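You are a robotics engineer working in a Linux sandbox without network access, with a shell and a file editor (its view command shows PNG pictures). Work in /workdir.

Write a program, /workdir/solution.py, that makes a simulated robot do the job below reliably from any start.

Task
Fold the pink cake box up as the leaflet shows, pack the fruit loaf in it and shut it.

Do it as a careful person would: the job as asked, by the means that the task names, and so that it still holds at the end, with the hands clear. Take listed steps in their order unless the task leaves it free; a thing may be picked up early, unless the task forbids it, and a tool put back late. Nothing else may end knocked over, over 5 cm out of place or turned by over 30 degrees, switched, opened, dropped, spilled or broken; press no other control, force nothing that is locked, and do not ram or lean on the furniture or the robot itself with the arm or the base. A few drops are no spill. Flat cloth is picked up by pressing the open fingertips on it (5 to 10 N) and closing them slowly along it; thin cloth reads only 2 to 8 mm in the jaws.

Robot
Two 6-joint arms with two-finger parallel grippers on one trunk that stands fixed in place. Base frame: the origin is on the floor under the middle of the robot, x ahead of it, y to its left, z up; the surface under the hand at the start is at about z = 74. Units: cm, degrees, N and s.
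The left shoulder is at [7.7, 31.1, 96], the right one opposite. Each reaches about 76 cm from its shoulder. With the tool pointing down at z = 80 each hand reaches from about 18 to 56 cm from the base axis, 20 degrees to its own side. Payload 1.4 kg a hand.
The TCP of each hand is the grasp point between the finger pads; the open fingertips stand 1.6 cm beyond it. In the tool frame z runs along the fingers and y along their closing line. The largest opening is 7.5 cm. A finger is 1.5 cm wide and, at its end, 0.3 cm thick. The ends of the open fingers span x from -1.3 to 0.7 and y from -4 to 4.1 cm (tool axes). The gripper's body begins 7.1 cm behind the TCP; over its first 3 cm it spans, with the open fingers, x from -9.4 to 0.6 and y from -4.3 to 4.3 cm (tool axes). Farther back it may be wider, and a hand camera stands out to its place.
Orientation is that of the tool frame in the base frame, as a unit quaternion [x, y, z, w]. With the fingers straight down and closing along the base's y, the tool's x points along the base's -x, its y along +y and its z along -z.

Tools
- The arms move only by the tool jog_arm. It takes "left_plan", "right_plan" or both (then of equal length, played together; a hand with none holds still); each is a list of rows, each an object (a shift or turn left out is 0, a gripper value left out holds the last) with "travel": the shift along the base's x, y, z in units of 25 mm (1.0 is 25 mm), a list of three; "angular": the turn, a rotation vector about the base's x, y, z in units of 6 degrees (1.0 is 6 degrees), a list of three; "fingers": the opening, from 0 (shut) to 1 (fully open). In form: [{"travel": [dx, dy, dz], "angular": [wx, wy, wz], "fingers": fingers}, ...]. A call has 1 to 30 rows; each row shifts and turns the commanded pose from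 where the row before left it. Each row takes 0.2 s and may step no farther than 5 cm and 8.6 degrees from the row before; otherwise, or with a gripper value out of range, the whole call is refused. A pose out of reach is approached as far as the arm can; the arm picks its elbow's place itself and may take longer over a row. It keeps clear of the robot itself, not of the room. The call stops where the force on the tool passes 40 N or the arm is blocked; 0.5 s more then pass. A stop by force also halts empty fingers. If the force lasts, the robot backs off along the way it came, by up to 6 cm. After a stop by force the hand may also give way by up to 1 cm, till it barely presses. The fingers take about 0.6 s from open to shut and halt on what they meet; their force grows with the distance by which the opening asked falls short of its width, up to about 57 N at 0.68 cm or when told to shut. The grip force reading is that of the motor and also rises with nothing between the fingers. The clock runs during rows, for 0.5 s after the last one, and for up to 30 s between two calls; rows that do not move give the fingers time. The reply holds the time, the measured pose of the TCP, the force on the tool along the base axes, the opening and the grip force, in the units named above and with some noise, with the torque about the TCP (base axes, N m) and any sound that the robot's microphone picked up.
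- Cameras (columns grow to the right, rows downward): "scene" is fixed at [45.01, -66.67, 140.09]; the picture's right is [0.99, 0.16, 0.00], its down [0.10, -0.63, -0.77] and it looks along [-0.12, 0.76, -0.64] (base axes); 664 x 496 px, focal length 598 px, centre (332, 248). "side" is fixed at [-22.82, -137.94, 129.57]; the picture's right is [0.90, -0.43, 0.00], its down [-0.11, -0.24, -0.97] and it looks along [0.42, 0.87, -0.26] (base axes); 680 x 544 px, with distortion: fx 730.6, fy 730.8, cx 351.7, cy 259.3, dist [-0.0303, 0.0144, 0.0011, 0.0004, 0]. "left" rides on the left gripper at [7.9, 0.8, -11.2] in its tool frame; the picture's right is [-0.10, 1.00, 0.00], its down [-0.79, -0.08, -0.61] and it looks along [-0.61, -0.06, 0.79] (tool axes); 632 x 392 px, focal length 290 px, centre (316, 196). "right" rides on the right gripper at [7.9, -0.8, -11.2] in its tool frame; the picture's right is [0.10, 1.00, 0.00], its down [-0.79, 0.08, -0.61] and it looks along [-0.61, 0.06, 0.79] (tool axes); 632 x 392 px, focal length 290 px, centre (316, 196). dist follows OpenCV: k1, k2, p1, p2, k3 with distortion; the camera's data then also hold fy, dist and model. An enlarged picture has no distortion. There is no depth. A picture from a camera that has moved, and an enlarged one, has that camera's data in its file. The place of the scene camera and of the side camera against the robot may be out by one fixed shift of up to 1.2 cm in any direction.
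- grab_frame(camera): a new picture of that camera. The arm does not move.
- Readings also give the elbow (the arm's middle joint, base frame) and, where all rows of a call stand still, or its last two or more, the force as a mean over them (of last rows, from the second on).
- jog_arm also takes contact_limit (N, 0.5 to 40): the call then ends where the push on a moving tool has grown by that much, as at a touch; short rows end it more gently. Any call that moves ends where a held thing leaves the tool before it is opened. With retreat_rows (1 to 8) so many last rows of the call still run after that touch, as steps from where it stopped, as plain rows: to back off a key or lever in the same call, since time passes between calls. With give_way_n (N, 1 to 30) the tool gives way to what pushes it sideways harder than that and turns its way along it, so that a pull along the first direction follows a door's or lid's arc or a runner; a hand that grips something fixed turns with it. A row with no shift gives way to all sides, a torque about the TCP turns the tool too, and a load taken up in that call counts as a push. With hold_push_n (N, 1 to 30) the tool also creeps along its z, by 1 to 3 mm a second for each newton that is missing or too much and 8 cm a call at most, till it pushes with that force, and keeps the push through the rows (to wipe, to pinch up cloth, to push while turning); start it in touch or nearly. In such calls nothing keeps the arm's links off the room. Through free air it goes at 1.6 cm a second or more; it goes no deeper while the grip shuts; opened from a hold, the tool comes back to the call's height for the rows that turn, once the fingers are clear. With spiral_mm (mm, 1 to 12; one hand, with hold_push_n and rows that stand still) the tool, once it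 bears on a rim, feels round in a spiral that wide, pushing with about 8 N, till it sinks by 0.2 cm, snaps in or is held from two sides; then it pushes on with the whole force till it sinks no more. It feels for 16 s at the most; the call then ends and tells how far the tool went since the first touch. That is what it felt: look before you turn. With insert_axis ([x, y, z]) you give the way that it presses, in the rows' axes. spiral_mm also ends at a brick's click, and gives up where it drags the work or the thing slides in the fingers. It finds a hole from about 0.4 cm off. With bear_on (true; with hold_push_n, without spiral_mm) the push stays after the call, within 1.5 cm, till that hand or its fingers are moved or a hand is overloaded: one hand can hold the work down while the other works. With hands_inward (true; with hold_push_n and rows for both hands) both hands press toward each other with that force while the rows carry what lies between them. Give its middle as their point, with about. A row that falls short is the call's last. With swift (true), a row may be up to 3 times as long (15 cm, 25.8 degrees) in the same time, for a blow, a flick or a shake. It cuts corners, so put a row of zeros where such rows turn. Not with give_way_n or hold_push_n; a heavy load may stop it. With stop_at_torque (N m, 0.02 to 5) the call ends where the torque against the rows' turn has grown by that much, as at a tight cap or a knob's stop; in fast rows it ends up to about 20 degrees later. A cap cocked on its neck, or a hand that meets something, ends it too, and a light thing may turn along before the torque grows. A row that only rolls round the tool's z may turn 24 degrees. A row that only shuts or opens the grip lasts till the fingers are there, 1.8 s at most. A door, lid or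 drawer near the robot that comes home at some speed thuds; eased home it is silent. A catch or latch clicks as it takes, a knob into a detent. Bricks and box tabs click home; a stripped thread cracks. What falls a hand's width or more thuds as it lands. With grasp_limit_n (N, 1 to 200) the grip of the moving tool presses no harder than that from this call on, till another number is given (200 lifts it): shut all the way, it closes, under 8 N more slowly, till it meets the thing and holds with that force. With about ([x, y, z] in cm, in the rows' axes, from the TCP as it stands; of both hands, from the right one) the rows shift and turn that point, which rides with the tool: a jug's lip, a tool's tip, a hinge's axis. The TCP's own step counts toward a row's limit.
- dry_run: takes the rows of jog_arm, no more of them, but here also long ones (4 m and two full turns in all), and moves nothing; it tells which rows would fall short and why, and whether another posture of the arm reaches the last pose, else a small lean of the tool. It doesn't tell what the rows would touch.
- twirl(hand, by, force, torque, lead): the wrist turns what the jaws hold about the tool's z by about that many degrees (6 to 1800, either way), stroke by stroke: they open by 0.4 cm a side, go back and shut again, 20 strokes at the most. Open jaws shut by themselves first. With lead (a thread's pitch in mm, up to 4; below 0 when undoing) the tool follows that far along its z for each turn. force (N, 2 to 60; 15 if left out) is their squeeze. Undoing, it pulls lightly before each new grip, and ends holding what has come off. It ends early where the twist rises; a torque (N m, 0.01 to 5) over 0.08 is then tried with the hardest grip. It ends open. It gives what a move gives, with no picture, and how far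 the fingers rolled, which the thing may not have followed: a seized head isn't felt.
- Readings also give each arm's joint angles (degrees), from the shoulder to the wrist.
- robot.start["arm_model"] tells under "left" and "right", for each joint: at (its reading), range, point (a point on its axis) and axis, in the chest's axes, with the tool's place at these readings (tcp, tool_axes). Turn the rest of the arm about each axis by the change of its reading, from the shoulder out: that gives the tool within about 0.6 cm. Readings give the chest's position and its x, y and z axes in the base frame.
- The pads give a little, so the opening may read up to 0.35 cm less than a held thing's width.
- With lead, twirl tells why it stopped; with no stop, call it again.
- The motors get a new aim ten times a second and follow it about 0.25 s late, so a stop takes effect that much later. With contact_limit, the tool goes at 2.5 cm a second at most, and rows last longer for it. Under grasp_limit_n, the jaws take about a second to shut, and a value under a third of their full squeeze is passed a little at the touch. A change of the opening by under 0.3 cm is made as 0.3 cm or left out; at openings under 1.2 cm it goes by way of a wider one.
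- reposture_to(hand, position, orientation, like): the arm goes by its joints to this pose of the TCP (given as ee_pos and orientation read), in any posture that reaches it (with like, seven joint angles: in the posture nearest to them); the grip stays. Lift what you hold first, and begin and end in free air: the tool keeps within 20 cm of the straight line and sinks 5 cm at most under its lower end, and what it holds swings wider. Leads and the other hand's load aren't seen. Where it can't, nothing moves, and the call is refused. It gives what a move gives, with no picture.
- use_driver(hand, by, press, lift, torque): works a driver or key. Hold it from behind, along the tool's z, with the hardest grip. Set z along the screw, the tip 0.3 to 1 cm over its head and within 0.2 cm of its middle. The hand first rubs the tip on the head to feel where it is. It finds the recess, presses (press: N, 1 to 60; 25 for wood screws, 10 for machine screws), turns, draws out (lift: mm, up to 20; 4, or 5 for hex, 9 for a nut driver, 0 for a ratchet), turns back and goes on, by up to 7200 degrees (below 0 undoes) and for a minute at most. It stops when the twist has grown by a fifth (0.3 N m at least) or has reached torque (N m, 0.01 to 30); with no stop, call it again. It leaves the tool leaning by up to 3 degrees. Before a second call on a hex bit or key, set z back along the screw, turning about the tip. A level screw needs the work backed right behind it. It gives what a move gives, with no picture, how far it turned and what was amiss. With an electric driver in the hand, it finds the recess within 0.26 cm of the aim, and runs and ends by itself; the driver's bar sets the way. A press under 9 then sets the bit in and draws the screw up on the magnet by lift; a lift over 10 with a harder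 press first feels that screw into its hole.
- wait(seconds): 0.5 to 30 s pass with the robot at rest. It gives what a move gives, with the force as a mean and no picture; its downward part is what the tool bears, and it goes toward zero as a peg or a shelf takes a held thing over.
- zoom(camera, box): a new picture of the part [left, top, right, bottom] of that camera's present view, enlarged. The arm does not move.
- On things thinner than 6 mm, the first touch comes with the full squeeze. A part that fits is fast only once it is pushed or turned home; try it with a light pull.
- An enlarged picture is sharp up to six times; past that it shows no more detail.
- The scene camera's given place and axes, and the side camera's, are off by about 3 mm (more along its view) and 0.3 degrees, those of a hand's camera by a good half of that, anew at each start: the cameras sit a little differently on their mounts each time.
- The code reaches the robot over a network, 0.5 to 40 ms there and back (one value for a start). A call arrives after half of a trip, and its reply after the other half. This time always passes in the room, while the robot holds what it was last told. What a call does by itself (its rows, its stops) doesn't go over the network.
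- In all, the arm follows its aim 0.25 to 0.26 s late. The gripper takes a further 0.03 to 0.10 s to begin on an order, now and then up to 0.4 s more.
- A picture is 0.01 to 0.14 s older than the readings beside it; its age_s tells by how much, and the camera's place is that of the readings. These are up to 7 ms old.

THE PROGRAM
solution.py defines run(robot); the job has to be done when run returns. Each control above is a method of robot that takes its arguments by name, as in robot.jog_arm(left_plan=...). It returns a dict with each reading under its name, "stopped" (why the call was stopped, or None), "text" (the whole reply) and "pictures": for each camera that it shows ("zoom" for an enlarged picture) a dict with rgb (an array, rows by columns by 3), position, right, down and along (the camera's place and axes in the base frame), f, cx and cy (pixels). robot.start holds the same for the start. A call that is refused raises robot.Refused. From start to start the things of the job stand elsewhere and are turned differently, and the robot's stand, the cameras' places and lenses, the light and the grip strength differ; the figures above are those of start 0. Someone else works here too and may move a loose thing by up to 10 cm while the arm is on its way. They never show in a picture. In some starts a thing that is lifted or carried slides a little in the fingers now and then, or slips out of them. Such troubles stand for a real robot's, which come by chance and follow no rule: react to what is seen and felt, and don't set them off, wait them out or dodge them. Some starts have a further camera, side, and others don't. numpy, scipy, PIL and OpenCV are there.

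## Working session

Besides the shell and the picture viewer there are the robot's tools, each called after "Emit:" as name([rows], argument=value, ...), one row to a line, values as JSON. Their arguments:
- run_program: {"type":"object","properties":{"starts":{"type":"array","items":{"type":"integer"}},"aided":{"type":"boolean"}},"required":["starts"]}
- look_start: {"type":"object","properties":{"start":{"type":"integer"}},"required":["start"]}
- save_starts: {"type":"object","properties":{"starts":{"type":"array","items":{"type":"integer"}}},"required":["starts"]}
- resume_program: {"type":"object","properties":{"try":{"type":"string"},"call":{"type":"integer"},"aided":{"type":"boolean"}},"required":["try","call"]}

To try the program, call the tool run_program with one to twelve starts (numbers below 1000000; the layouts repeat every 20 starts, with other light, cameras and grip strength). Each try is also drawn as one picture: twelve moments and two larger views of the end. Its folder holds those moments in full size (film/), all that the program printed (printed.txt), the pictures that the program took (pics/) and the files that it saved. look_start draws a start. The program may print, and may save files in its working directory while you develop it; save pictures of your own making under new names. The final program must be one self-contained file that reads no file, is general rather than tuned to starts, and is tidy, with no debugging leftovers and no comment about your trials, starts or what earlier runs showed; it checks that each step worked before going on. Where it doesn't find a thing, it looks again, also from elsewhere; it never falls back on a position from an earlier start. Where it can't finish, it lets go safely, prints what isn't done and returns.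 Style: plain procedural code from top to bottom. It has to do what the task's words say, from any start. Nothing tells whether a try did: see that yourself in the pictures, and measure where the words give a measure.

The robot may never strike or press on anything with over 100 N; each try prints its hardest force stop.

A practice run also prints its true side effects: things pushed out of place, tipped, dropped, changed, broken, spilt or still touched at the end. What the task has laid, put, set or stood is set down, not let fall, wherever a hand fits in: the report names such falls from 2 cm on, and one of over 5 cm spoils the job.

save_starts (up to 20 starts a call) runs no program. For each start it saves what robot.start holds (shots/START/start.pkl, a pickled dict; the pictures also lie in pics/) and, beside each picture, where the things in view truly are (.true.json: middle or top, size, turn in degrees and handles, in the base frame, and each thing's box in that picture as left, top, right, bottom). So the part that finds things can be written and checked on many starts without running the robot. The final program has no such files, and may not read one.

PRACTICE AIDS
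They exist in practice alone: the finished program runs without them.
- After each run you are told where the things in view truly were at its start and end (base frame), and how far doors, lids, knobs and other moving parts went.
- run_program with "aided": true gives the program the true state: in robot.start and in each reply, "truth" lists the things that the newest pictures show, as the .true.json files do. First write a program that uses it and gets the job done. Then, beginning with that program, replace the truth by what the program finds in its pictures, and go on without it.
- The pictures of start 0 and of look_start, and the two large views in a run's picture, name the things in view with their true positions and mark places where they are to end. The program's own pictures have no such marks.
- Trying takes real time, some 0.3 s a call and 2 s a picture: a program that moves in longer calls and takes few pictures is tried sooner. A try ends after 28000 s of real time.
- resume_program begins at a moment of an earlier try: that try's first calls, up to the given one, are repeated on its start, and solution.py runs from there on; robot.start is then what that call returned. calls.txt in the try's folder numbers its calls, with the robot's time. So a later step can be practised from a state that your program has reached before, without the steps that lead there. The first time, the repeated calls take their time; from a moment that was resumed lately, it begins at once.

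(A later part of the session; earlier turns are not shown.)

```bash
cd /workdir; for f in src/kin.py src/model.py src/see.py src/est.py; do echo "#### $f"; cat $f; done
```

```text
#### src/kin.py
import numpy as np
from scipy.spatial.transform import Rotation as Rot

HANDS = ('left', 'right')
JOINTS = [0, 1, 3, 4, 5, 6]


def pose(R=None, p=None):
    T = np.eye(4)
    if R is not None:
        T[:3, :3] = R
    if p is not None:
        T[:3, 3] = p
    return T


def turn(axis, deg):
    a = np.asarray(axis, float)
    a = a / np.linalg.norm(a)
    K = np.array([[0, -a[2], a[1]], [a[2], 0, -a[0]], [-a[1], a[0], 0]])
    t = np.radians(deg)
    return np.eye(3) + np.sin(t) * K + (1 - np.cos(t)) * K @ K


def hinge(point, axis, deg):
    R = turn(axis, deg)
    return pose(R, np.asarray(point) - R @ np.asarray(point, float))


def rotvec(R):
    return Rot.from_matrix(R).as_rotvec(degrees=True)


def read_pose(r, hand):
    return pose(Rot.from_quat(r[hand + '_orientation']).as_matrix(), r[hand + '_ee_pos'])


def read_joints(r, hand):
    return np.array(r[hand + '_joint angles'], float)[JOINTS]


def load_arm(start, hand):
    m = start['arm_model'][hand]
    C = np.array(start['chest axes'], float).T
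    o = np.array(start['chest position'], float)
    U, _, Vt = np.linalg.svd(C @ np.array(m['tool_axes'], float).T)
    axes = np.array(m['axis'], float)[JOINTS] @ C.T
    return {'at': np.array(m['at'])[JOINTS], 'range': np.array(m['range'])[JOINTS],
            'point': np.array(m['point'])[JOINTS] @ C.T + o,
            'axis': axes / np.linalg.norm(axes, axis=1)[:, None],
            'tool': pose(U @ Vt, C @ np.array(m['tcp']) + o)}


def forward(arm, q, jac=False):
    T = np.eye(4)
    pts, axs = [], []
    for p, a, d in zip(arm['point'], arm['axis'], q - arm['at']):
        pts.append(T[:3, :3] @ p + T[:3, 3])
        axs.append(T[:3, :3] @ a)
        T = T @ hinge(p, a, d)
    T = T @ arm['tool']
    if not jac:
        return T
    axs = np.array(axs)
    return T, np.vstack([np.radians(np.cross(axs, T[:3, 3] - np.array(pts))).T, axs.T]), np.array(pts)


def inverse(arm, T, q):
    q = np.array(q, float)
    for _ in range(40):
        F, J, _ = forward(arm, q, True)
        e = np.r_[T[:3, 3] - F[:3, 3], rotvec(T[:3, :3] @ F[:3, :3].T)]
        if np.abs(e).max() < 1e-3:
            break
        step = np.linalg.solve(J.T @ J + 1e-4 * np.eye(6), J.T @ e)
        q += step * min(1, 20 / np.abs(step).max())
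    return q, np.abs(e).max()
#### src/model.py
import cv2

TABLE = 74.0
CARD = 0.28


def sym(half):
    return half + [(-x, y) for x, y in half[::-1]]


def make_panels():
    """Panels of the flat blank in its own frame (x to its right side, y to the lid, z from mid-card):
    parent, a point on the crease, the crease's axis, outline."""
    P = {'base': (None, None, None, sym([(7.65, -5.15), (7.65, 5.15)])),
         'front': ('base', (0, -5.15), (-1, 0), sym([(7.8, -10.45), (7.8, -5.15)])),
         'top': ('front', (0, -10.45), (-1, 0), sym([(7.4, -11.13), (7.4, -10.45)])),
         'inner': ('top', (0, -11.13), (-1, 0),
                   sym([(2.35, -16.25), (2.55, -16.55), (5.75, -16.55), (5.95, -16.25), (7.1, -16.25), (7.35, -11.13)])),
         'back': ('base', (0, 5.15), (1, 0), sym([(7.68, 5.15), (7.68, 10.46)])),
         'lid': ('back', (0, 10.46), (1, 0), sym([(7.25, 10.46), (7.25, 19.8)])),
         'flap': ('lid', (0, 19.8), (1, 0), sym([(6.7, 19.8), (5.6, 24.3)]))}
    wing = [(7.25, 11.15), (8.2, 11.3), (9.1, 11.9), (10.0, 12.85), (10.9, 14.25), (11.8, 16.15), (11.8, 17.4), (7.25, 19.1)]
    for s, n in ((1, 'R'), (-1, 'L')):
        P['side' + n] = ('base', (7.65 * s, 0), (0, -s), [(s * x, y) for x, y in
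                         [(7.65, -4.85), (12.97, -4.85), (12.97, 4.85), (7.65, 4.85)]])
        P['wing' + n] = ('lid', (7.22 * s, 0), (0, -s), [(s * x, y) for x, y in wing])
        for t, m in ((-1, 'fear'), (1, 'bear')):
            P[m + n] = ('side' + n, (0, 4.82 * t), (t, 0), [(s * x, t * y) for x, y in
                        [(7.98, 4.85), (12.8, 4.85), (12.8, 8.85), (11.85, 10.83), (7.98, 10.83)]])
    out = {}
    for name, (parent, point, axis, poly) in P.items():
        poly = np.array(poly, float)
        if cv2.contourArea(poly.astype(np.float32), True) < 0:
            poly = poly[::-1]
        out[name] = {'parent': parent, 'poly': poly,
                     'point': parent and np.r_[point, 0.0], 'axis': parent and np.r_[axis, 0.0]}
    return out


PANELS = make_panels()
CREASES = [n for n in PANELS if n != 'base']
SLOTS = [np.array([(a, -4.75), (a, -4.3), (b, -4.3), (b, -4.75)]) for a, b in ((2.38, 6.03), (-6.03, -2.38))]


def box_frame(x, y, yaw):
    return pose(turn([0, 0, 1], yaw), [x, y, TABLE + CARD / 2])


def panel_frames(B, angles):
    F = {'base': B}
    for n in CREASES:
        p = PANELS[n]
        F[n] = F[p['parent']] @ hinge(p['point'], p['axis'], angles.get(n, 0.0))
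    return F


def apply(T, P):
    return np.asarray(P, float) @ T[:3, :3].T + T[:3, 3]


def camera_pose(pic):
    U, _, Vt = np.linalg.svd(np.array([pic['right'], pic['down'], pic['along']]).T)
    return pose(U @ Vt, pic['position'])


def project(pic, C, P):
    Q = (np.asarray(P, float) - C[:3, 3]) @ C[:3, :3]
    z = np.maximum(Q[..., 2], 0.5)
    return np.stack([pic['cx'] + pic['f'] * Q[..., 0] / z, pic['cy'] + pic['f'] * Q[..., 1] / z], -1) - 0.5


def outline_samples(step=0.45):
    """Points along the panels' outlines: (panel, place, outward normal, is it a cut edge)."""
    out = {}
    for name, p in PANELS.items():
        rows = []
        for poly in [p['poly']] + (SLOTS if name == 'base' else []):
            for a, b in zip(poly, np.roll(poly, -1, 0)):
                L = np.linalg.norm(b - a)
                n = np.array([b[1] - a[1], a[0] - b[0]]) / L
                k = int(L / step)
                for t in (np.arange(k) + 0.5) / max(k, 1):
                    x = a + t * (b - a)
                    probe = tuple(x + 0.12 * n)
                    joined = poly is p['poly'] and any(
                        (o == p['parent'] or PANELS[o]['parent'] == name) and
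                        cv2.pointPolygonTest(PANELS[o]['poly'].astype(np.float32), probe, False) > 0 for o in PANELS)
                    rows.append([*x, *n, not joined])
        out[name] = np.array(rows)
    return out


SAMPLES = outline_samples()
#### src/see.py
def make_view(pic, C=None):
    """A picture with its colour maps: 'pink' is red minus green after white balance."""
    rgb = pic['rgb'].astype(np.float32)
    soft = cv2.GaussianBlur(rgb, (0, 0), 1.2) + 4
    a, b = np.log(soft[..., 0] / soft[..., 1]), np.log(soft[..., 2] / soft[..., 1])
    grey = (soft[..., 1] > 60) & (a < 0.17)
    a0, b0 = (np.median(a[grey]), np.median(b[grey])) if grey.mean() > 0.03 else (0.05, -0.03)
    a, b = a - a0, b - b0
    pink = cv2.GaussianBlur(rgb[..., 0] * np.float32(np.exp(-a0)) - rgb[..., 1], (0, 0), 0.8)
    mask = (a > 0.15) & (b > -0.02) & (pink > 14)
    return {'pic': pic, 'C': camera_pose(pic) if C is None else C, 'pink': pink, 'mask': mask,
            'grey': cv2.GaussianBlur(rgb.mean(2), (0, 0), 0.8), 'crust': (a > 0.35) & (b < -0.2),
            'dark': soft.max(2) < 75, 'hidden': np.zeros(mask.shape, bool)}


def inside(poly, Q, margin):
    """Which points lie in a (nearly convex) outline, by at least the margin."""
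    hull = cv2.convexHull(poly.astype(np.float32))[:, 0]
    e = np.roll(hull, -1, 0) - hull
    n = np.c_[e[:, 1], -e[:, 0]] / np.linalg.norm(e, axis=1)[:, None]
    return (Q @ n.T - (hull * n).sum(1)).max(-1) < -margin


def covered(F, eye, X, own, margin=-0.1):
    """Which points are hidden from the eye by another panel."""
    out = np.zeros(len(X), bool)
    for name, T in F.items():
        if name == own:
            continue
        e = (eye - T[:3, 3]) @ T[:3, :3]
        Q = (X - T[:3, 3]) @ T[:3, :3]
        far = Q[:, 2] * np.sign(e[2]) < 0
        if far.any():
            t = e[2] / (e[2] - Q[far, 2])
            out[far] |= inside(PANELS[name]['poly'], e[:2] + t[:, None] * (Q[far, :2] - e[:2]), margin)
    return out


def visible_outline(view, F):
    """Outline points that the view should show: panel index, place on the panel, pixel, outward normal in the picture."""
    eye, (h, w) = view['C'][:3, 3], view['mask'].shape
    rows = []
    for k, (name, S) in enumerate(SAMPLES.items()):
        T = F[name]
        e = (eye - T[:3, 3]) @ T[:3, :3]
        L = np.c_[S[:, :2], np.full(len(S), np.sign(e[2]) * CARD / 2)]
        X = apply(T, L)
        keep = (S[:, 4] > 0) & (np.abs(e[2]) > 0.15 * np.linalg.norm(e - L, axis=1)) & ((X - eye) @ view['C'][:3, 2] > 3)
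        keep[keep] = ~covered(F, eye, X[keep], name)
        L, X, N = L[keep], X[keep], np.c_[S[keep, 2:4], np.zeros(keep.sum())] @ T[:3, :3].T
        u = project(view['pic'], view['C'], X)
        t = project(view['pic'], view['C'], X + 0.05 * np.cross(T[:3, 2], N)) - u
        n = np.c_[t[:, 1], -t[:, 0]] / np.linalg.norm(t, axis=1)[:, None]
        n *= np.sign(((project(view['pic'], view['C'], X + 0.05 * N) - u) * n).sum(1))[:, None]
        rows.append(np.c_[np.full(len(L), k), L, u, n])
    R = np.vstack(rows)
    R = R[(R[:, 4] > 3) & (R[:, 4] < w - 4) & (R[:, 5] > 3) & (R[:, 5] < h - 4)]
    return R[~view['hidden'][R[:, 5].astype(int), R[:, 4].astype(int)]]


def profiles(image, u, n, offsets, border=cv2.BORDER_REPLICATE):
    P = (u[:, None] + offsets[None, :, None] * n[:, None]).astype(np.float32)
    return cv2.remap(image, P[..., 0], P[..., 1], cv2.INTER_LINEAR, borderMode=border)


def match_outline(view, F, reach):
    """For each outline point the nearest place along its normal where the pink ends."""
    R = visible_outline(view, F)
    if not len(R):
        return R, np.zeros((0, 2)), np.zeros(0, bool)
    u, n = R[:, 4:6], R[:, 6:8]
    t = np.c_[-n[:, 1], n[:, 0]]
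    d = np.arange(-reach - 3.0, reach + 3.01, 0.5)
    P = sum(profiles(view['pink'], u + s * t, n, d) for s in (-1.5, 0, 1.5)) / 3
    M = profiles(view['mask'].astype(np.float32), u, n, d)
    H = profiles(view['hidden'].astype(np.float32), u, n, d)
    drop = P[:, 3:-9] - P[:, 9:-3]
    edge = np.where((M[:, :-12] > 0.5) & (H[:, 6:-6] < 0.5) & (drop > 0.3 * P[:, 3:-9]) & (drop > 8), drop, 0)
    peak = np.zeros_like(edge)
    peak[:, 1:-1] = np.where((drop[:, 1:-1] >= drop[:, :-2]) & (drop[:, 1:-1] > drop[:, 2:]), edge[:, 1:-1], 0)
    d = d[6:-6]
    j = np.argmax(np.minimum(peak, 25) / (1 + (2 * d / reach) ** 2), 1).clip(1, len(d) - 2)
    i = np.arange(len(R))
    l, c, r = drop[i, j - 1], drop[i, j], drop[i, j + 1]
    shift = d[j] + 0.25 * ((l - r) / np.minimum(l - 2 * c + r, -1e-3)).clip(-1, 1)
    return R, u + shift[:, None] * n, peak[i, j] > 0


def descends(name, root):
    return name is not None and (name == root or descends(PANELS[name]['parent'], root))


MOVED_BY = {n: np.array([descends(m, n) for m in PANELS]) for n in CREASES}


def render(view, F, shrink=1):
    h, w = view['mask'].shape
    out = np.zeros((h // shrink, w // shrink), np.uint8)
    for name, T in F.items():
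        poly = PANELS[name]['poly']
        u = (project(view['pic'], view['C'], apply(T, np.c_[poly, np.zeros(len(poly))])) + 0.5) / shrink - 0.5
        cv2.fillPoly(out, [np.round(u.clip(-1e4, 1e4) * 8).astype(np.int32)], 1, shift=3)
    return out
#### src/est.py


# ---------------------------------------------------------------- one estimate of box, creases, arm errors and cameras

S = {}
ANGLE_AT = {n: 3 + i for i, n in enumerate(CREASES)}
ERROR_AT = {'left': slice(17, 38), 'right': slice(38, 59)}
CAMERA_AT = {'left': slice(59, 65), 'right': slice(65, 71), 'scene': slice(71, 77), 'side': slice(77, 83)}
TIP_CORNERS = np.array([[0.62, -3.91, 1.55], [0.62, 3.91, 1.55]])


def start_estimate():
    arm = [1.5, 1.5, 1.5, 2.5, 2.5, 2.0] + [0.8] * 3 + [0.7] * 3 + [0.5] * 3 + [0.4] * 6
    sigma = [30, 30, 180] + [0.2] * 14 + arm * 2 + ([0.13] * 3 + [0.2] * 3) * 2 + ([0.8] * 3 + [0.35] * 3) * 2
    S['x'] = np.zeros(len(sigma))
    S['P'] = np.diag(np.square(sigma))


def loosen(box=(0, 0), **creases):
    """Lets the estimate allow for what a push may have done: the box by (cm, degrees), creases by degrees."""
    d = np.zeros(len(S['x']))
    d[:3] = box[0], box[0], box[1]
    for name, s in creases.items():
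        d[ANGLE_AT[name]] = s
    S['P'] = S['P'] + np.diag(d ** 2)


def expect(spread, **creases):
    """Sets the creases to the angles that they should have now."""
    for name, a in creases.items():
        i = ANGLE_AT[name]
        S['x'][i] = a
        S['P'][i, :] = S['P'][:, i] = 0
        S['P'][i, i] = spread ** 2


def box(x=None):
    return box_frame(*(S['x'] if x is None else x)[:3])


def frames(x=None):
    x = S['x'] if x is None else x
    return panel_frames(box(x), dict(zip(CREASES, x[3:17])))


def angle(name):
    return S['x'][ANGLE_AT[name]]


def error_basis(hand, q):
    """How the arm's unknown joint offsets, sag and mounting shift and turn the tool from where it is read."""
    _, J, _ = forward(S['arm'][hand], q, True)
    return np.hstack([J, (J * J[2] * 1.9)[:, 1:4], np.eye(6), J * (q - [35, 30, 95, 50, 90, 0]) / 57])


def nudged(T, e):
    return pose(Rot.from_rotvec(e[3:], degrees=True).as_matrix() @ T[:3, :3], T[:3, 3] + e[:3])


def tool(hand):
    """Where the hand truly is."""
    r = S['reading']
    return nudged(read_pose(r, hand), error_basis(hand, read_joints(r, hand)) @ S['x'][ERROR_AT[hand]])


def place_camera(view, x):
    """Sets the view's camera pose from the estimate; returns its pivot and how the estimate moves it."""
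    name, C = view['name'], camera_pose(view['pic'])
    D = np.zeros((6, len(x)))
    if name in HANDS:
        M = view['read']
        D[:, ERROR_AT[name]] = view['basis']
        D[:3, CAMERA_AT[name]][:, :3] = D[3:, CAMERA_AT[name]][:, 3:] = M[:3, :3]
    else:
        M = C
        D[:, CAMERA_AT[name]] = np.eye(6)
    T = nudged(M, D @ x + view['jitter'])
    view['C'] = T @ np.linalg.inv(M) @ C
    return T[:3, 3], D


def view_of(name, pic):
    view = make_view(pic)
    view.update(name=name, jitter=np.zeros(6))
    if name in HANDS:
        view.update(read=read_pose(S['reading'], name), basis=error_basis(name, read_joints(S['reading'], name)))
    solid = cv2.morphologyEx((view['dark'] & ~view['mask']).astype(np.uint8), cv2.MORPH_OPEN, np.ones((11, 11), np.uint8))
    view['hidden'] = cv2.dilate(solid, np.ones((9, 9), np.uint8)) > 0
    place_camera(view, S['x'])
    return view


def observe(H, residual, noise):
    K = S['P'] @ H.T @ np.linalg.inv(H @ S['P'] @ H.T + noise ** 2 * np.eye(len(H)))
    S['x'] = S['x'] + K @ residual
    S['P'] = S['P'] - K @ H @ S['P']


def calibrate_mount(hand, pic):
    """Finds how the camera sits on the hand from where it shows the two open fingertips."""
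    K = np.linalg.inv(read_pose(S['reading'], hand)) @ camera_pose(pic)
    g = cv2.GaussianBlur(pic['rgb'].astype(np.float32).max(2), (0, 0), 0.6)
    for corner, nominal in zip(TIP_CORNERS, project(pic, K, TIP_CORNERS)):
        x0, y0 = int(nominal[0]) - 14, int(nominal[1]) - 12
        sub = cv2.resize(g[y0:y0 + 34, x0:x0 + 28], None, fx=4, fy=4, interpolation=cv2.INTER_CUBIC)
        low, high = np.percentile(sub[-24:], 15), np.median(sub[:24])
        count, label, stats, _ = cv2.connectedComponentsWithStats((sub < (low + high) / 2).astype(np.uint8))
        if high - low < 35 or count < 2:
            continue
        ys, xs = np.nonzero(label == 1 + np.argmax(stats[1:, 4]))
        top = np.sort(ys)[min(6, len(ys) - 1)]
        seen = np.array([x0 + (xs[ys <= top + 12].mean() + 0.5) / 4 - 0.5, y0 + (top + 0.5) / 4 - 0.5])
        if np.linalg.norm(seen - nominal) < 10:
            H = np.zeros((2, len(S['x'])))
            H[:, CAMERA_AT[hand]] = np.array([(project(pic, nudged(np.eye(4), 0.01 * e) @ K, corner) - nominal) / 0.01
                                              for e in np.eye(6)]).T
            observe(H, seen - nominal - H @ S['x'], 0.6)


def fit(views, x, reaches):
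    """Fits the estimate, from x on, to the outlines in the views. Returns it with its covariance."""
    n = len(x)
    x = x.copy()
    jitter = np.concatenate([np.repeat((0.05, 0.12) if v['name'] in HANDS else (0.01, 0.01), 3) for v in views])
    prior = np.diag(np.r_[np.zeros(n), jitter ** -2.0])
    prior[:n, :n] = np.linalg.inv(S['P'])
    for v in views:
        v['jitter'] = np.zeros(6)
        place_camera(v, x)
    for reach in reaches:
        found = [match_outline(v, frames(x), reach) for v in views]
        for _ in range(3):
            F = frames(x)
            stack = np.array(list(F.values()))
            A, g = prior.copy(), prior @ np.concatenate([S['x'] - x] + [-v['jitter'] for v in views])
            for k, (v, (R, target, ok)) in enumerate(zip(views, found)):
                pivot, D = place_camera(v, x)
                R, target, C = R[ok], target[ok], v['C']
                part, normal = R[:, 0].astype(int), R[:, 6:8]
                X = np.einsum('nij,nj->ni', stack[part, :3, :3], R[:, 1:4]) + stack[part, :3, 3]
                Q = (X - C[:3, 3]) @ C[:3, :3]
                G = v['pic']['f'] / Q[:, 2:] * np.c_[normal, -(normal * Q[:, :2]).sum(1) / Q[:, 2]] @ C[:3, :3].T
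                miss = ((target - project(v['pic'], C, X)) * normal).sum(1)
                J = np.zeros((len(R), len(A)))
                J[:, n + 6 * k:n + 6 * k + 6] = twist = -np.c_[G, np.radians(np.cross(X - pivot, G))]
                J[:, :n] = twist @ D
                J[:, :3] = np.c_[G[:, :2], np.radians(np.cross(X - F['base'][:3, 3], G)[:, 2])]
                for name, i in ANGLE_AT.items():
                    T, p = F[name], PANELS[name]
                    J[:, i] = MOVED_BY[name][part] * np.radians(np.cross(X - apply(T, p['point']), G) @ (T[:3, :3] @ p['axis']))
                noise = np.hypot(0.05 * v['pic']['f'] / Q[:, 2], 0.6) + 0.4 * (reach - 3)
                w = 0.25 / (np.hypot(0.05 * v['pic']['f'] / Q[:, 2], 0.6) * noise) / (1 + (miss / noise / 1.5) ** 2) ** 2
                A += J.T @ (w[:, None] * J)
                g += J.T @ (w * miss)
            step = np.linalg.solve(A, g)
            x += step[:n]
            for v, s in zip(views, step[n:].reshape(-1, 6)):
                v['jitter'] += s
                place_camera(v, x)
    return x, np.linalg.inv(A)[:n, :n]


def grab(name, around=None, radius=17):
    """A view from a hand camera, or from a fixed camera enlarged around a point."""
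    robot = S['robot']
    if name in HANDS or around is None:
        return view_of(name, robot.grab_frame(camera=name)['pictures'][name])
    pic = robot.start['pictures'][name]
    C = camera_pose(pic)
    u, v = project(pic, C, around)
    rows, cols = pic['rgb'].shape[:2]
    h = min(radius * pic['f'] / np.linalg.norm(around - C[:3, 3]), rows / 2)
    w = h * cols / rows
    u, v = np.clip(u, w, cols - w), np.clip(v, h, rows - h)
    return view_of(name, robot.zoom(camera=name, box=[float(a) for a in (u - w, v - h, u + w, v + h)])['pictures']['zoom'])


def look(*names, reaches=(12, 8, 5, 3, 3), radius=17):
    views = [grab(n, box()[:3, 3], radius) for n in names]
    S['x'], S['P'] = fit(views, S['x'], reaches)
    return views
```

```bash
cd /workdir; for f in src/move.py src/dev.py src/exp2.py tools/mock.py tools/base.py tools/dbg.py; do echo "#### $f"; cat $f; done
```

```text
#### src/move.py


# ---------------------------------------------------------------- moving the arms

TIP = np.array([0.0, 0.0, 1.6])
STIFFNESS = np.array([80.0, 80, 80, 10, 10, 10])


class Failed(Exception):
    """A step can't be done."""


def start_motion(robot):
    r = robot.start
    S.update(robot=robot, reading=r, arm={h: load_arm(r, h) for h in HANDS}, width={h: r[h + '_width'] for h in HANDS},
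             lag={h: np.array([[0.45, 1.6, 1.1, 1.1, 0.45, 0.6], [-0.45, -1.9, -1.3, -1.3, -0.45, -0.6]]) for h in HANDS},
             command={}, goal={}, aim={}, way={}, run={}, push={}, strain={})
    for h in HANDS:
        take_over(h)


def joints(hand):
    return inverse(S['arm'][hand], read_pose(S['reading'], hand), read_joints(S['reading'], hand))[0]


def take_over(hand):
    """Starts the hand's command afresh from where it stands."""
    S['command'][hand], S['goal'][hand] = joints(hand), joints(hand)
    S['aim'][hand], S['way'][hand], S['run'][hand] = tool(hand), np.zeros(6), np.zeros(6)
    S['push'][hand], S['strain'][hand] = np.zeros(3), np.zeros(6)


def strain(hand, q, force, ref):
    """By how many degrees the soft joints must be led for a point of the hand to push with a force."""
    T, J, _ = forward(S['arm'][hand], q, True)
    torque = np.degrees(J[:3]).T @ force + J[3:].T @ np.cross(T[:3, :3] @ ref, force)
    return np.degrees(torque / 100 / STIFFNESS)


def solve(hand, T, q):
    """The joint readings at which the hand truly has this pose, or None."""
    arm = S['arm'][hand]
    for _ in range(3):
        last = q
        q, miss = inverse(arm, nudged(T, -error_basis(hand, q) @ S['x'][ERROR_AT[hand]]), q)
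        if np.abs(q - last).max() < 1:
            break
    room = np.minimum(q - arm['range'][:, 0], arm['range'][:, 1] - q)
    return q if miss < 0.01 and (room > [3, 3, 8, 3, 3, 3]).all() else None


def between(A, B, t):
    return pose(Rot.from_rotvec(t * rotvec(B[:3, :3] @ A[:3, :3].T), degrees=True).as_matrix() @ A[:3, :3],
                A[:3, 3] + t * (B[:3, 3] - A[:3, 3]))


def send(commands, widths, **options):
    """Plays joint commands ({hand: list}) and finger openings ({hand: list}) as rows."""
    rows = {h: [] for h in commands}
    last = {h: forward(S['arm'][h], S['command'][h]) for h in commands}
    for i in range(len(next(iter(commands.values())))):
        steps = {}
        for h in commands:
            T = forward(S['arm'][h], commands[h][i])
            steps[h], last[h] = (T[:3, 3] - last[h][:3, 3], rotvec(T[:3, :3] @ last[h][:3, :3].T)), T
        n = int(max(max(np.linalg.norm(d) / 4.8, np.linalg.norm(w) / 8.4) for d, w in steps.values())) + 1
        for h, (d, w) in steps.items():
            row = {'travel': (d / n / 2.5).tolist(), 'angular': (w / n / 6).tolist()}
            if h in widths:
                row['fingers'] = float(np.clip(widths[h][i] / 7.5, 0, 1))
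            rows[h] += [row] * n
    for at in range(0, len(next(iter(rows.values()))), 30):
        r = S['reading'] = S['robot'].jog_arm(**{h + '_plan': rows[h][at:at + 30] for h in rows}, **options)
        trouble = r['stopped'] or next((k + ': ' + str(r[k]) for k in r if 'out of reach' in k), None)
        if trouble:
            for h in commands:
                take_over(h)
            raise Failed(trouble)
    for h in commands:
        S['command'][h] = commands[h][-1]
        S['width'][h] = widths[h][-1] if h in widths else S['width'][h]


def follow(goals, widths=None, strains=None, free=False, rest=1, **options):
    """Leads the arms through joint goals, each command ahead of its goal by the joint's friction."""
    commands, widths = {}, {h: list(w) + [w[-1]] * rest for h, w in (widths or {}).items()}
    for h, path in goals.items():
        commands[h], c = [], S['command'][h]
        for q, lead in zip(path, strains[h] if strains else np.zeros((len(path), 6))):
            d = q - S['goal'][h]
            give = d + 0.05 * (lead - S['strain'][h])
            way = np.where(np.abs(give) > 0.01, np.sign(give), S['way'][h])
            c = np.where(way == S['way'][h], c + d - S['strain'][h], q + np.where(way > 0, *S['lag'][h])) + lead
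            S['strain'][h] = lead
            S['run'][h] = np.where(way == S['way'][h], S['run'][h], 0) + np.abs(d)
            S['goal'][h], S['way'][h] = q, way
            commands[h].append(c)
        commands[h] += [c] * rest
    send(commands, widths, **options)
    for h in goals if free else ():
        lead = S['command'][h] - joints(h)
        for j in np.nonzero(S['run'][h] > 1.5)[0]:
            lag = S['lag'][h][int(S['way'][h][j] < 0)]
            lag[j] += 0.4 * np.clip(lead[j] - lag[j], -1, 1)


def move(paths, speed=12.0, width=None, push=None, ref=TIP, **options):
    """Moves the hands together along straight lines through true poses ({hand: pose or list})."""
    paths = {h: [S['aim'][h]] + (p if isinstance(p, list) else [p]) for h, p in paths.items()}
    goals, widths = {h: [] for h in paths}, {h: [] for h in width or {}}
    opening = {h: [S['width'][h]] + list(np.broadcast_to(w, len(paths[h]) - 1)) for h, w in (width or {}).items()}
    forces = {h: np.vstack([S['push'][h], np.broadcast_to((push or {}).get(h, np.zeros(3)), (len(p) - 1, 3))])
              for h, p in paths.items()}
    strains = {h: [] for h in paths}
    for k in range(len(next(iter(paths.values()))) - 1):
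        far = max(max(np.linalg.norm(p[k + 1][:3, 3] - p[k][:3, 3]) / (0.2 * speed), np.linalg.norm(forces[h][k + 1] - forces[h][k]) / 4,
                      np.linalg.norm(rotvec(p[k + 1][:3, :3] @ p[k][:3, :3].T)) / min(7.0, 1.2 * speed)) for h, p in paths.items())
        n = max(1, int(far + 0.999))
        for h, p in paths.items():
            for t in np.arange(1, n + 1) / n:
                q = solve(h, between(p[k], p[k + 1], t), goals[h][-1] if goals[h] else S['goal'][h])
                if q is None:
                    raise Failed('the %s hand does not reach %s' % (h, p[k + 1][:3, 3].round(1)))
                goals[h].append(q)
                strains[h].append(strain(h, q, forces[h][k] + t * (forces[h][k + 1] - forces[h][k]), ref))
                if h in widths:
                    widths[h].append(opening[h][k] + t * (opening[h][k + 1] - opening[h][k]))
    for h, p in paths.items():
        S['aim'][h], S['push'][h] = p[-1], forces[h][-1]
    follow(goals, widths, strains, **options)


def settle(*hands, within=0.1):
    """Corrects free hands till they are where they are meant to be."""
    for _ in range(3):
        commands = {}
        for h in hands:
            T, A = tool(h), S['aim'][h]
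            if np.linalg.norm(apply(T, TIP) - apply(A, TIP)) > within or np.linalg.norm(rotvec(T[:3, :3] @ A[:3, :3].T)) > 1.2:
                q = solve(h, A, S['goal'][h])
                if q is None:
                    continue
                miss = q - joints(h)
                way = np.where(np.abs(miss) > 0.08, np.sign(miss), S['way'][h])
                c = np.where(way == S['way'][h], S['command'][h] + miss, q + np.where(way > 0, *S['lag'][h]))
                S['goal'][h], S['way'][h], S['run'][h] = q, way, np.zeros(6)
                commands[h] = [c] * 2
        if not commands:
            return
        send(commands, {})


def grip(rest=3, **widths):
    options = {k: widths.pop(k) for k in list(widths) if k not in HANDS}
    send({h: [S['command'][h]] * rest for h in widths}, {h: [w] * rest for h, w in widths.items()}, **options)


def posture(hand, T):
    """Joint readings for a pose, whatever the arm's present posture."""
    foot = S['arm'][hand]['point'][0]
    swing = np.degrees(np.arctan2(T[1, 3] - foot[1], T[0, 3] - foot[0]))
    for roll in (0, -80, 80):
        q = solve(hand, T, np.array([swing, 30, 90, 50, 90, roll]))
        if q is not None:
            return q
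    return None


def travel(targets, height=12.0, width=None, speed=18.0):
    """Takes free hands up, over at a height above the table, and down to poses."""
    def lifted(T):
        return raised(T, max(0.0, TABLE + height - apply(T, TIP)[2]))
    move({h: lifted(S['aim'][h]) for h in targets}, speed, free=True)
    ends = {h: posture(h, lifted(T)) for h, T in targets.items()}
    for h, q in ends.items():
        if q is None:
            raise Failed('the %s hand does not reach %s' % (h, lifted(targets[h])[:3, 3].round(1)))
    n = int(max(np.abs((q - S['goal'][h]) / [4, 4, 5, 6, 6, 7]).max() for h, q in ends.items())) + 1
    follow({h: np.linspace(S['goal'][h], q, n + 1)[1:] for h, q in ends.items()},
           {h: np.linspace(S['width'][h], w, n + 1)[1:] for h, w in (width or {}).items()}, free=True)
    S['aim'].update({h: lifted(T) for h, T in targets.items()})
    if any(not np.allclose(S['aim'][h], T) for h, T in targets.items()):
        move(targets, min(speed, 10), free=True)


def wait(seconds):
    S['reading'] = S['robot'].wait(seconds=seconds)


def hand_at(point, facing, lean=0.0, toward=0.0, ref=TIP, frame=None):
    """The tool pose, in the box's frame, with its point ref at the given point (z from the table), its camera side
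    turned to the azimuth facing, and its body leaning by lean degrees to the azimuth toward."""
    R = turn([-np.sin(np.radians(toward)), np.cos(np.radians(toward)), 0], lean) @ turn([0, 0, 1], facing) @ np.diag([1.0, -1, -1])
    return (box() if frame is None else frame) @ pose(R, np.asarray(point, float) - [0, 0, CARD / 2] - R @ ref)


def raised(T, dz):
    return pose(p=[0, 0, dz]) @ T


def tip(hand, ref=TIP):
    """Where a point of the hand is, in the box's frame with z from the table."""
    return apply(np.linalg.inv(box()) @ tool(hand), ref) + [0, 0, CARD / 2]
#### src/dev.py


# ---- dev helpers
import pickle, time
np.set_printoptions(precision=2, suppress=True, linewidth=200)
NAMES={'front wall':'front','wall top':'top','inner wall':'inner','back wall':'back','lid':'lid','lid flap':'flap','right side':'sideR','left side':'sideL','right lid wing':'wingR','left lid wing':'wingL','right front ear':'fearR','left front ear':'fearL','right back ear':'bearR','left back ear':'bearL'}
def true_angles(r=None):
    r=r or S['reading']
    return {NAMES[t['name'][14:]]:t['now'] for t in r.get('truth',[]) if t['name'][14:] in NAMES}
def true_box(r=None):
    r=r or S['reading']
    for t in r.get('truth',[]):
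        if t['name']=='pink cake box': return t
def say(tag,*hands):
    r=S['reading']; b=true_box()
    s='%s t%.0f '%(tag,r['clock'])+' '.join('%s %.0f'%(k,v) for k,v in sorted(true_angles().items()) if abs(v)>0.7)
    if b: s+=' | box %s %s tilt %s'%(b['centre'],b['yaw'],b['tilt'])
    for h in hands:
        A=S['aim'][h];T=tool(h)
        s+=' | %s tip %s off %s rot %.1f F %s w %.2f'%(h[0],tip(h),(apply(T,TIP)-apply(A,TIP))@box()[:3,:3],np.linalg.norm(rotvec(T[:3,:3]@A[:3,:3].T)),np.array(r[h+'_force'])@box()[:3,:3],r[h+'_width'])
    print(s)
SN=[0]
def snap(tag,*names,radius=15):
    for n in names:
        v=grab(n,box()[:3,3]+[0,0,3],radius); keep(tag+'_'+n,v)
def keep(tag,v,overlay=False):
    SN[0]+=1
    im=draw(v,box(),dict(zip(CREASES,S['x'][3:17])),1) if overlay else v['pic']['rgb']
    cv2.imwrite('s%02d_%s.jpg'%(SN[0],tag),im[:,:,::-1])
def dump(name='state.pkl'):
    pickle.dump({k:v for k,v in S.items() if k!='robot'},open(name,'wb'))
def begin(robot):
    start_estimate(); start_motion(robot)
    for h in HANDS: calibrate_mount(h,robot.start['pictures'][h])
    B=truth_box(robot.start['truth']); S['x'][:3]=B[0,3],B[1,3],np.degrees(np.arctan2(B[1,0],B[0,0]))
    S['P'][:3,:3]=np.diag([0.05,0.05,0.1])**2
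    vs=[view_of(h,robot.start['pictures'][h]) for h in HANDS]
    S['x'],S['P']=fit(vs,S['x'],(40,30,20,12,8,5,3,3))
    for h in HANDS: S['aim'][h]=tool(h)
LOG=[]
class Counted:
    def __init__(s,robot,n=0): s._r=robot; s.n=n; s.start=robot.start; s.Refused=robot.Refused
    def __getattr__(s,k):
        f=getattr(s._r,k)
        def g(**kw):
            s.n+=1
            return f(**kw)
        return g
_send=send
def send(commands,widths,**o):
    q0={h:joints(h) for h in commands}; c0=dict(S['command'])
    _send(commands,widths,**o)
    for h in commands: LOG.append(dict(h=h,q0=q0[h],c0=c0[h],cmds=np.array(commands[h]),goal=S['goal'][h].copy(),way=S['way'][h].copy(),run=S['run'][h].copy(),q=joints(h),F=S['reading'][h+'_force'],M=S['reading'][h+'_torque'],tag=S.get('tag')))
def checkpoint(name):
    S['calls']=S['robot'].n; S['start']=S['robot'].start
    dump('cp_%s.pkl'%name); print('CHECKPOINT',name,'call',S['calls'])
def restore(robot,path):
    S.update(pickle.load(open(path,'rb'))); robot.n=S['calls']; robot.start=S['start']; S['robot']=robot
def run(robot):
    import contextlib
    with open('log.txt','w') as f, contextlib.redirect_stdout(f):
        try: main(Counted(robot))
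        except Exception:
            import traceback; print(traceback.format_exc()[-900:])
    pickle.dump(LOG,open('moves.pkl','wb'))
#### src/exp2.py
def main(robot):
    restore(robot,'/workdir/runs/021_start17/cp_b.pkl')
    h='right'
    Q=lambda x,z,lean=40,y=-2.5: hand_at([x,y,z],-90,lean,0)
    move({h:[raised(S['aim'][h],1),Q(14.5,3),Q(14.5,0.8)]},width={h:0},free=True)
    move({h:Q(11.5,0.8)},speed=5); say('under',h)
    for a,hold in ((100,0),(100,0),(100,0),(100,5),(100,30),(100,60),(165,0),(165,30)):
        arc=[Q(7.65+4*np.cos(np.radians(b)),0.14+4*np.sin(np.radians(b))) for b in np.linspace(20,a,a//15+1)]
        move({'right':arc},speed=8); say('a%d'%a,'right')
        if a>150:
            move({h:arc[-1]},push={h:[-8,0,-15]}); say('pressed',h)
        while hold>0:
            S['reading']=robot.wait(seconds=min(hold,30)); hold-=30; say('held','right')
        move({'right':arc[::-1]},speed=12); say('back')
    snap('end','right','side')
#### tools/mock.py
# offline kinematic stand-in: exec after tools/base.py and task files
from scipy.spatial import ConvexHull
def boxpts(x,y,z): return np.array([(a,b,c) for a in x for b in y for c in z],float)
def hand_parts(h,w):
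    P={}
    for s in (1,-1):
        lev=lambda z,x0,t: boxpts([x0,0.6],[s*w/2,s*(w/2+t)],[z])
        P['f%+d'%s]=np.vstack([lev(1.6,-0.85,0.3),lev(-2.4,-5.6,1.5)])
        P['u%+d'%s]=np.vstack([lev(-2.4,-5.6,1.5),lev(-3.7,-9.4,2.0),lev(-6.3,-9.4,2.3)])
    P['rail']=boxpts([-9.4,0.8],[-4.4,4.4],[-8.6,-6.3])
    a=np.arange(8)*np.pi/4
    P['cyl']=np.array([(-4.4+3.1*np.cos(t),3.1*np.sin(t),z) for t in a for z in (-8.6,-17)])
    P['plug']=boxpts([-9.6,-6],[-1.5,1.5],[-12,-8.6])
    y=0.8 if h=='left' else -0.8
    P['boom']=boxpts([-1.5,8],[min(0,y)-0.5,max(0,y)+0.5],[-13,-12]); P['cam']=boxpts([7.2,10.4],[y-1.3,y+1.3],[-14,-10.7])
    return P
def solid(V,step=0.7):
    H=ConvexHull(V); E={tuple(sorted((s[i],s[j]))) for s in H.simplices for i,j in((0,1),(1,2),(0,2))}
    pts=np.vstack([np.linspace(V[i],V[j],int(np.linalg.norm(V[i]-V[j])/step)+2) for i,j in E])
    return np.unique(H.equations.round(5),axis=0),pts
_c={}
def hand_solids(h,w):
    k=(h,round(w*2)/2)
    if k not in _c: _c[k]={n:solid(V) for n,V in hand_parts(*k).items()}
    return _c[k]
PS={n:solid(np.array([(x,y,z) for x,y in p['poly'] for z in (-.14,.14)]),0.5) for n,p in PANELS.items()}
def gap(A,TA,B,TB):
    T=np.linalg.inv(TB)@TA; P=apply(T,A[1]); d=(P@B[0][:,:3].T+B[0][:,3]).max(1).min()
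    if d>4: return d
    P=apply(np.linalg.inv(T),B[1]); return min(d,(P@A[0][:,:3].T+A[0][:,3]).max(1).min())
def caps(h,q):
    T,_,p=forward(S['arm'][h],q,True); wr=apply(T,[-4.4,0,-17])
    return {'upper':(p[1],p[2],4.0),'fore':(p[2],p[3],4.0),'wrist':(p[3],p[4],3.8),'neck':(p[4],wr,3.5)}
M={'tag':'','rep':{},'t':0,'frames':[],'every':2}
def note(k,v,what):
    r=M['rep'].setdefault(M['tag'],{})
    if k not in r or v<r[k][0]: r[k]=(v,what)
def check(q,w):
    T={h:forward(S['arm'][h],q[h]) for h in HANDS}; H={h:hand_solids(h,w[h]) for h in HANDS}
    W={h:np.vstack([apply(T[h],s[1]) for s in H[h].values()]) for h in HANDS}
    C={h:{n:(np.linspace(a,b,12),r) for n,(a,b,r) in caps(h,q[h]).items()} for h in HANDS}
    if np.linalg.norm(T['left'][:3,3]-T['right'][:3,3])<34:
        note('hands',*min((gap(a,T['left'],b,T['right']),m+'/'+n) for m,a in H['left'].items() for n,b in H['right'].items()))
    for h,o in (HANDS,HANDS[::-1]):
        for n,(P,r) in C[h].items():
            note('arms',np.linalg.norm(P[:,None]-W[o][None,::3],axis=2).min()-r,h[0]+n+'/hand')
            for m,(Q,r2) in C[o].items(): note('arms',np.linalg.norm(P[:,None]-Q[None],axis=2).min()-r-r2,h[0]+n+'/'+m)
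        A=np.vstack([W[h]]+[P-[r,0,0] for n,(P,r) in C[h].items() if n in('wrist','neck')])
        note('ped',np.maximum(A[:,0]-14,np.maximum(A[:,2]-92,83-A[:,2])).min(),h[0])
        note('table',*min((apply(T[h],s[1])[:,2].min()-74,h[0]+n) for n,s in H[h].items() if n[0]!='f'))
def mock_follow(goals,widths=None,strains=None,free=False,rest=1,**o):
    n=len(next(iter(goals.values()))); widths=widths or {}
    for i in range(n):
        for h in goals:
            q=S['goal'][h]=np.array(goals[h][i]); c=q+(strains[h][i] if strains else 0); rg=S['arm'][h]['range']
            room=np.minimum(c-rg[:,0],rg[:,1]-c); note('limit',room.min(),h[0]+'j%d'%(room.argmin()+1))
            if h in widths: S['width'][h]=widths[h][i]
        if i%M['every']==0 or i==n-1: check(S['goal'],S['width'])
    M['t']+=0.2*(n+rest)+0.5
    for h in goals: S['command'][h]=S['goal'][h]; set_reading(h)
def set_reading(h):
    T=forward(S['arm'][h],S['goal'][h]); r=S['reading']
    r[h+'_ee_pos']=T[:3,3]; r[h+'_orientation']=Rot.from_matrix(T[:3,:3]).as_quat(); r[h+'_width']=S['width'][h]
    j=np.zeros(7); j[JOINTS]=S['goal'][h]; r[h+'_joint angles']=j
def touching(margin=0.3):
    out=[]
    for h in HANDS:
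        T=forward(S['arm'][h],S['goal'][h])
        for n,F in frames().items():
            d,m=min((gap(a,T,PS[n],F),m) for m,a in hand_solids(h,S['width'][h]).items())
            if d<margin: out.append('%s%s/%s %.1f'%(h[0],m,n,d))
    return out
def picture(name,views=((25,-60),(10,0),(89,-90)),size=420,span=44):
    ims=[]
    for el,az in views:
        e=turn([0,0,1],az)@turn([0,1,0],-el); R=box()[:3,:3]@e; c=box()[:3,3]+[0,0,8]
        pr=lambda P:np.int32(np.c_[(P-c)@R[:,1],-(P-c)@R[:,2]]*size/span+size/2)
        im=np.full((size,size,3),255,np.uint8); items=[]
        for n,F in frames().items():
            P=apply(F,np.c_[PANELS[n]['poly'],np.zeros(len(PANELS[n]['poly']))]); items.append((P,(200,170,255)))
        for h,col in zip(HANDS,((200,140,100),(110,180,110))):
            T=forward(S['arm'][h],S['goal'][h]); items+=[(apply(T,V),col) for V in hand_parts(h,S['width'][h]).values()]
            for a,b,r in caps(h,S['goal'][h]).values(): cv2.line(im,*map(tuple,pr(np.array([a,b]))),(225,225,225),int(2*r*size/span))
        for P,col in sorted(items,key=lambda i:(i[0]@R[:,0]).mean()):
            u=cv2.convexHull(pr(P)); o=im.copy(); cv2.fillPoly(o,[u],col); im=cv2.addWeighted(o,.7,im,.3,0); cv2.polylines(im,[u],True,(40,40,40))
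        ims.append(im)
    im=np.hstack(ims); cv2.putText(im,name,(5,15),0,.5,(0,0,0)); M['frames'].append(im); cv2.imwrite('/workdir/v/m.png',np.vstack(M['frames']))
def mock_start(x,y,yaw,n=17):
    st=pickle.load(open('/workdir/shots/%d/start.pkl'%n,'rb'))
    class R: start=st
    start_estimate(); start_motion(R); S['reading']=dict(st); S['x'][:3]=x,y,yaw
def mock_grip(rest=3,**w):
    for h in HANDS:
        if h in w: S['width'][h]=w[h]; set_reading(h)
def mock_say(tag,*a,**k):
    r=M['rep'].pop(M['tag'],{})
    lim={'hands':2.5,'arms':3,'ped':2,'table':1,'limit':6}
    print('%-12s t%.0f'%(tag,M['t']),' '.join('%s %.1f %s;'%(k,*v) for k,v in r.items() if v[0]<lim[k]),'|',', '.join(touching()))
    if tag in M.get('draw',()): picture(tag)
follow=mock_follow; grip=mock_grip; say=mock_say
def wait(s): M['t']+=s
def settle(*a,**k): pass
def look(*a,**k): return []
def snap(*a,**k): pass
def checkpoint(*a): pass
def sync(*a,**k): pass
MOCK=True
#### tools/base.py
import sys,pickle,json,glob,time
for f in ('src/kin.py','src/model.py','src/see.py','src/est.py','src/move.py','src/dev.py','tools/dbg.py'): exec(open('/workdir/'+f).read())
sys.path.insert(0,'/workdir/tools');from mont import mont
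#### tools/dbg.py
def draw(view,B,angles,scale=1.5):
    im=cv2.resize(view['pic']['rgb'],None,fx=scale,fy=scale,interpolation=cv2.INTER_CUBIC)
    hid=cv2.resize(view['hidden'].astype(np.uint8),im.shape[1::-1])>0
    im[hid,2]=np.minimum(im[hid,2].astype(int)+50,255)
    R,t,ok=match_outline(view,panel_frames(B,angles),3)
    for r,o in zip(R,ok):
        cv2.circle(im,tuple(np.round(((r[4:6]+0.5)*scale-0.5)*4).astype(int)),5,(0,255,0) if o else (0,80,255),-1,cv2.LINE_AA,2)
    return im
def truth_box(things):
    T={t['name']:t for t in things}
    b=T['pink cake box']; a=np.radians(b['yaw'])
    K={'back wall':(0,7.81),'front wall':(0,-7.81),'inner wall':(0,-13.77),'lid':(0,15.12),'lid flap':(0,21.95),'left side':(-10.31,0),'right side':(10.31,0),'left back ear':(-10.3,7.76),'right back ear':(10.3,7.76),'left front ear':(-10.3,-7.76),'right front ear':(10.3,-7.76),'left lid wing':(-9,15.35),'right lid wing':(9,15.35),'wall top':(0,-10.8)}
    P=[(0,0)];Q=[b['centre'][:2]]
    for k,v in K.items():
        if 'pink cake box '+k in T: P.append(v);Q.append(T['pink cake box '+k]['centre'][:2])
    P=np.array(P)@[1,1j];Q=np.array(Q)@[1,1j]
    a=np.angle(((Q-Q.mean())*np.conj(P-P.mean())).sum()); c=Q.mean()-np.exp(1j*a)*P.mean()
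    return box_frame(c.real,c.imag,np.degrees(a))
```

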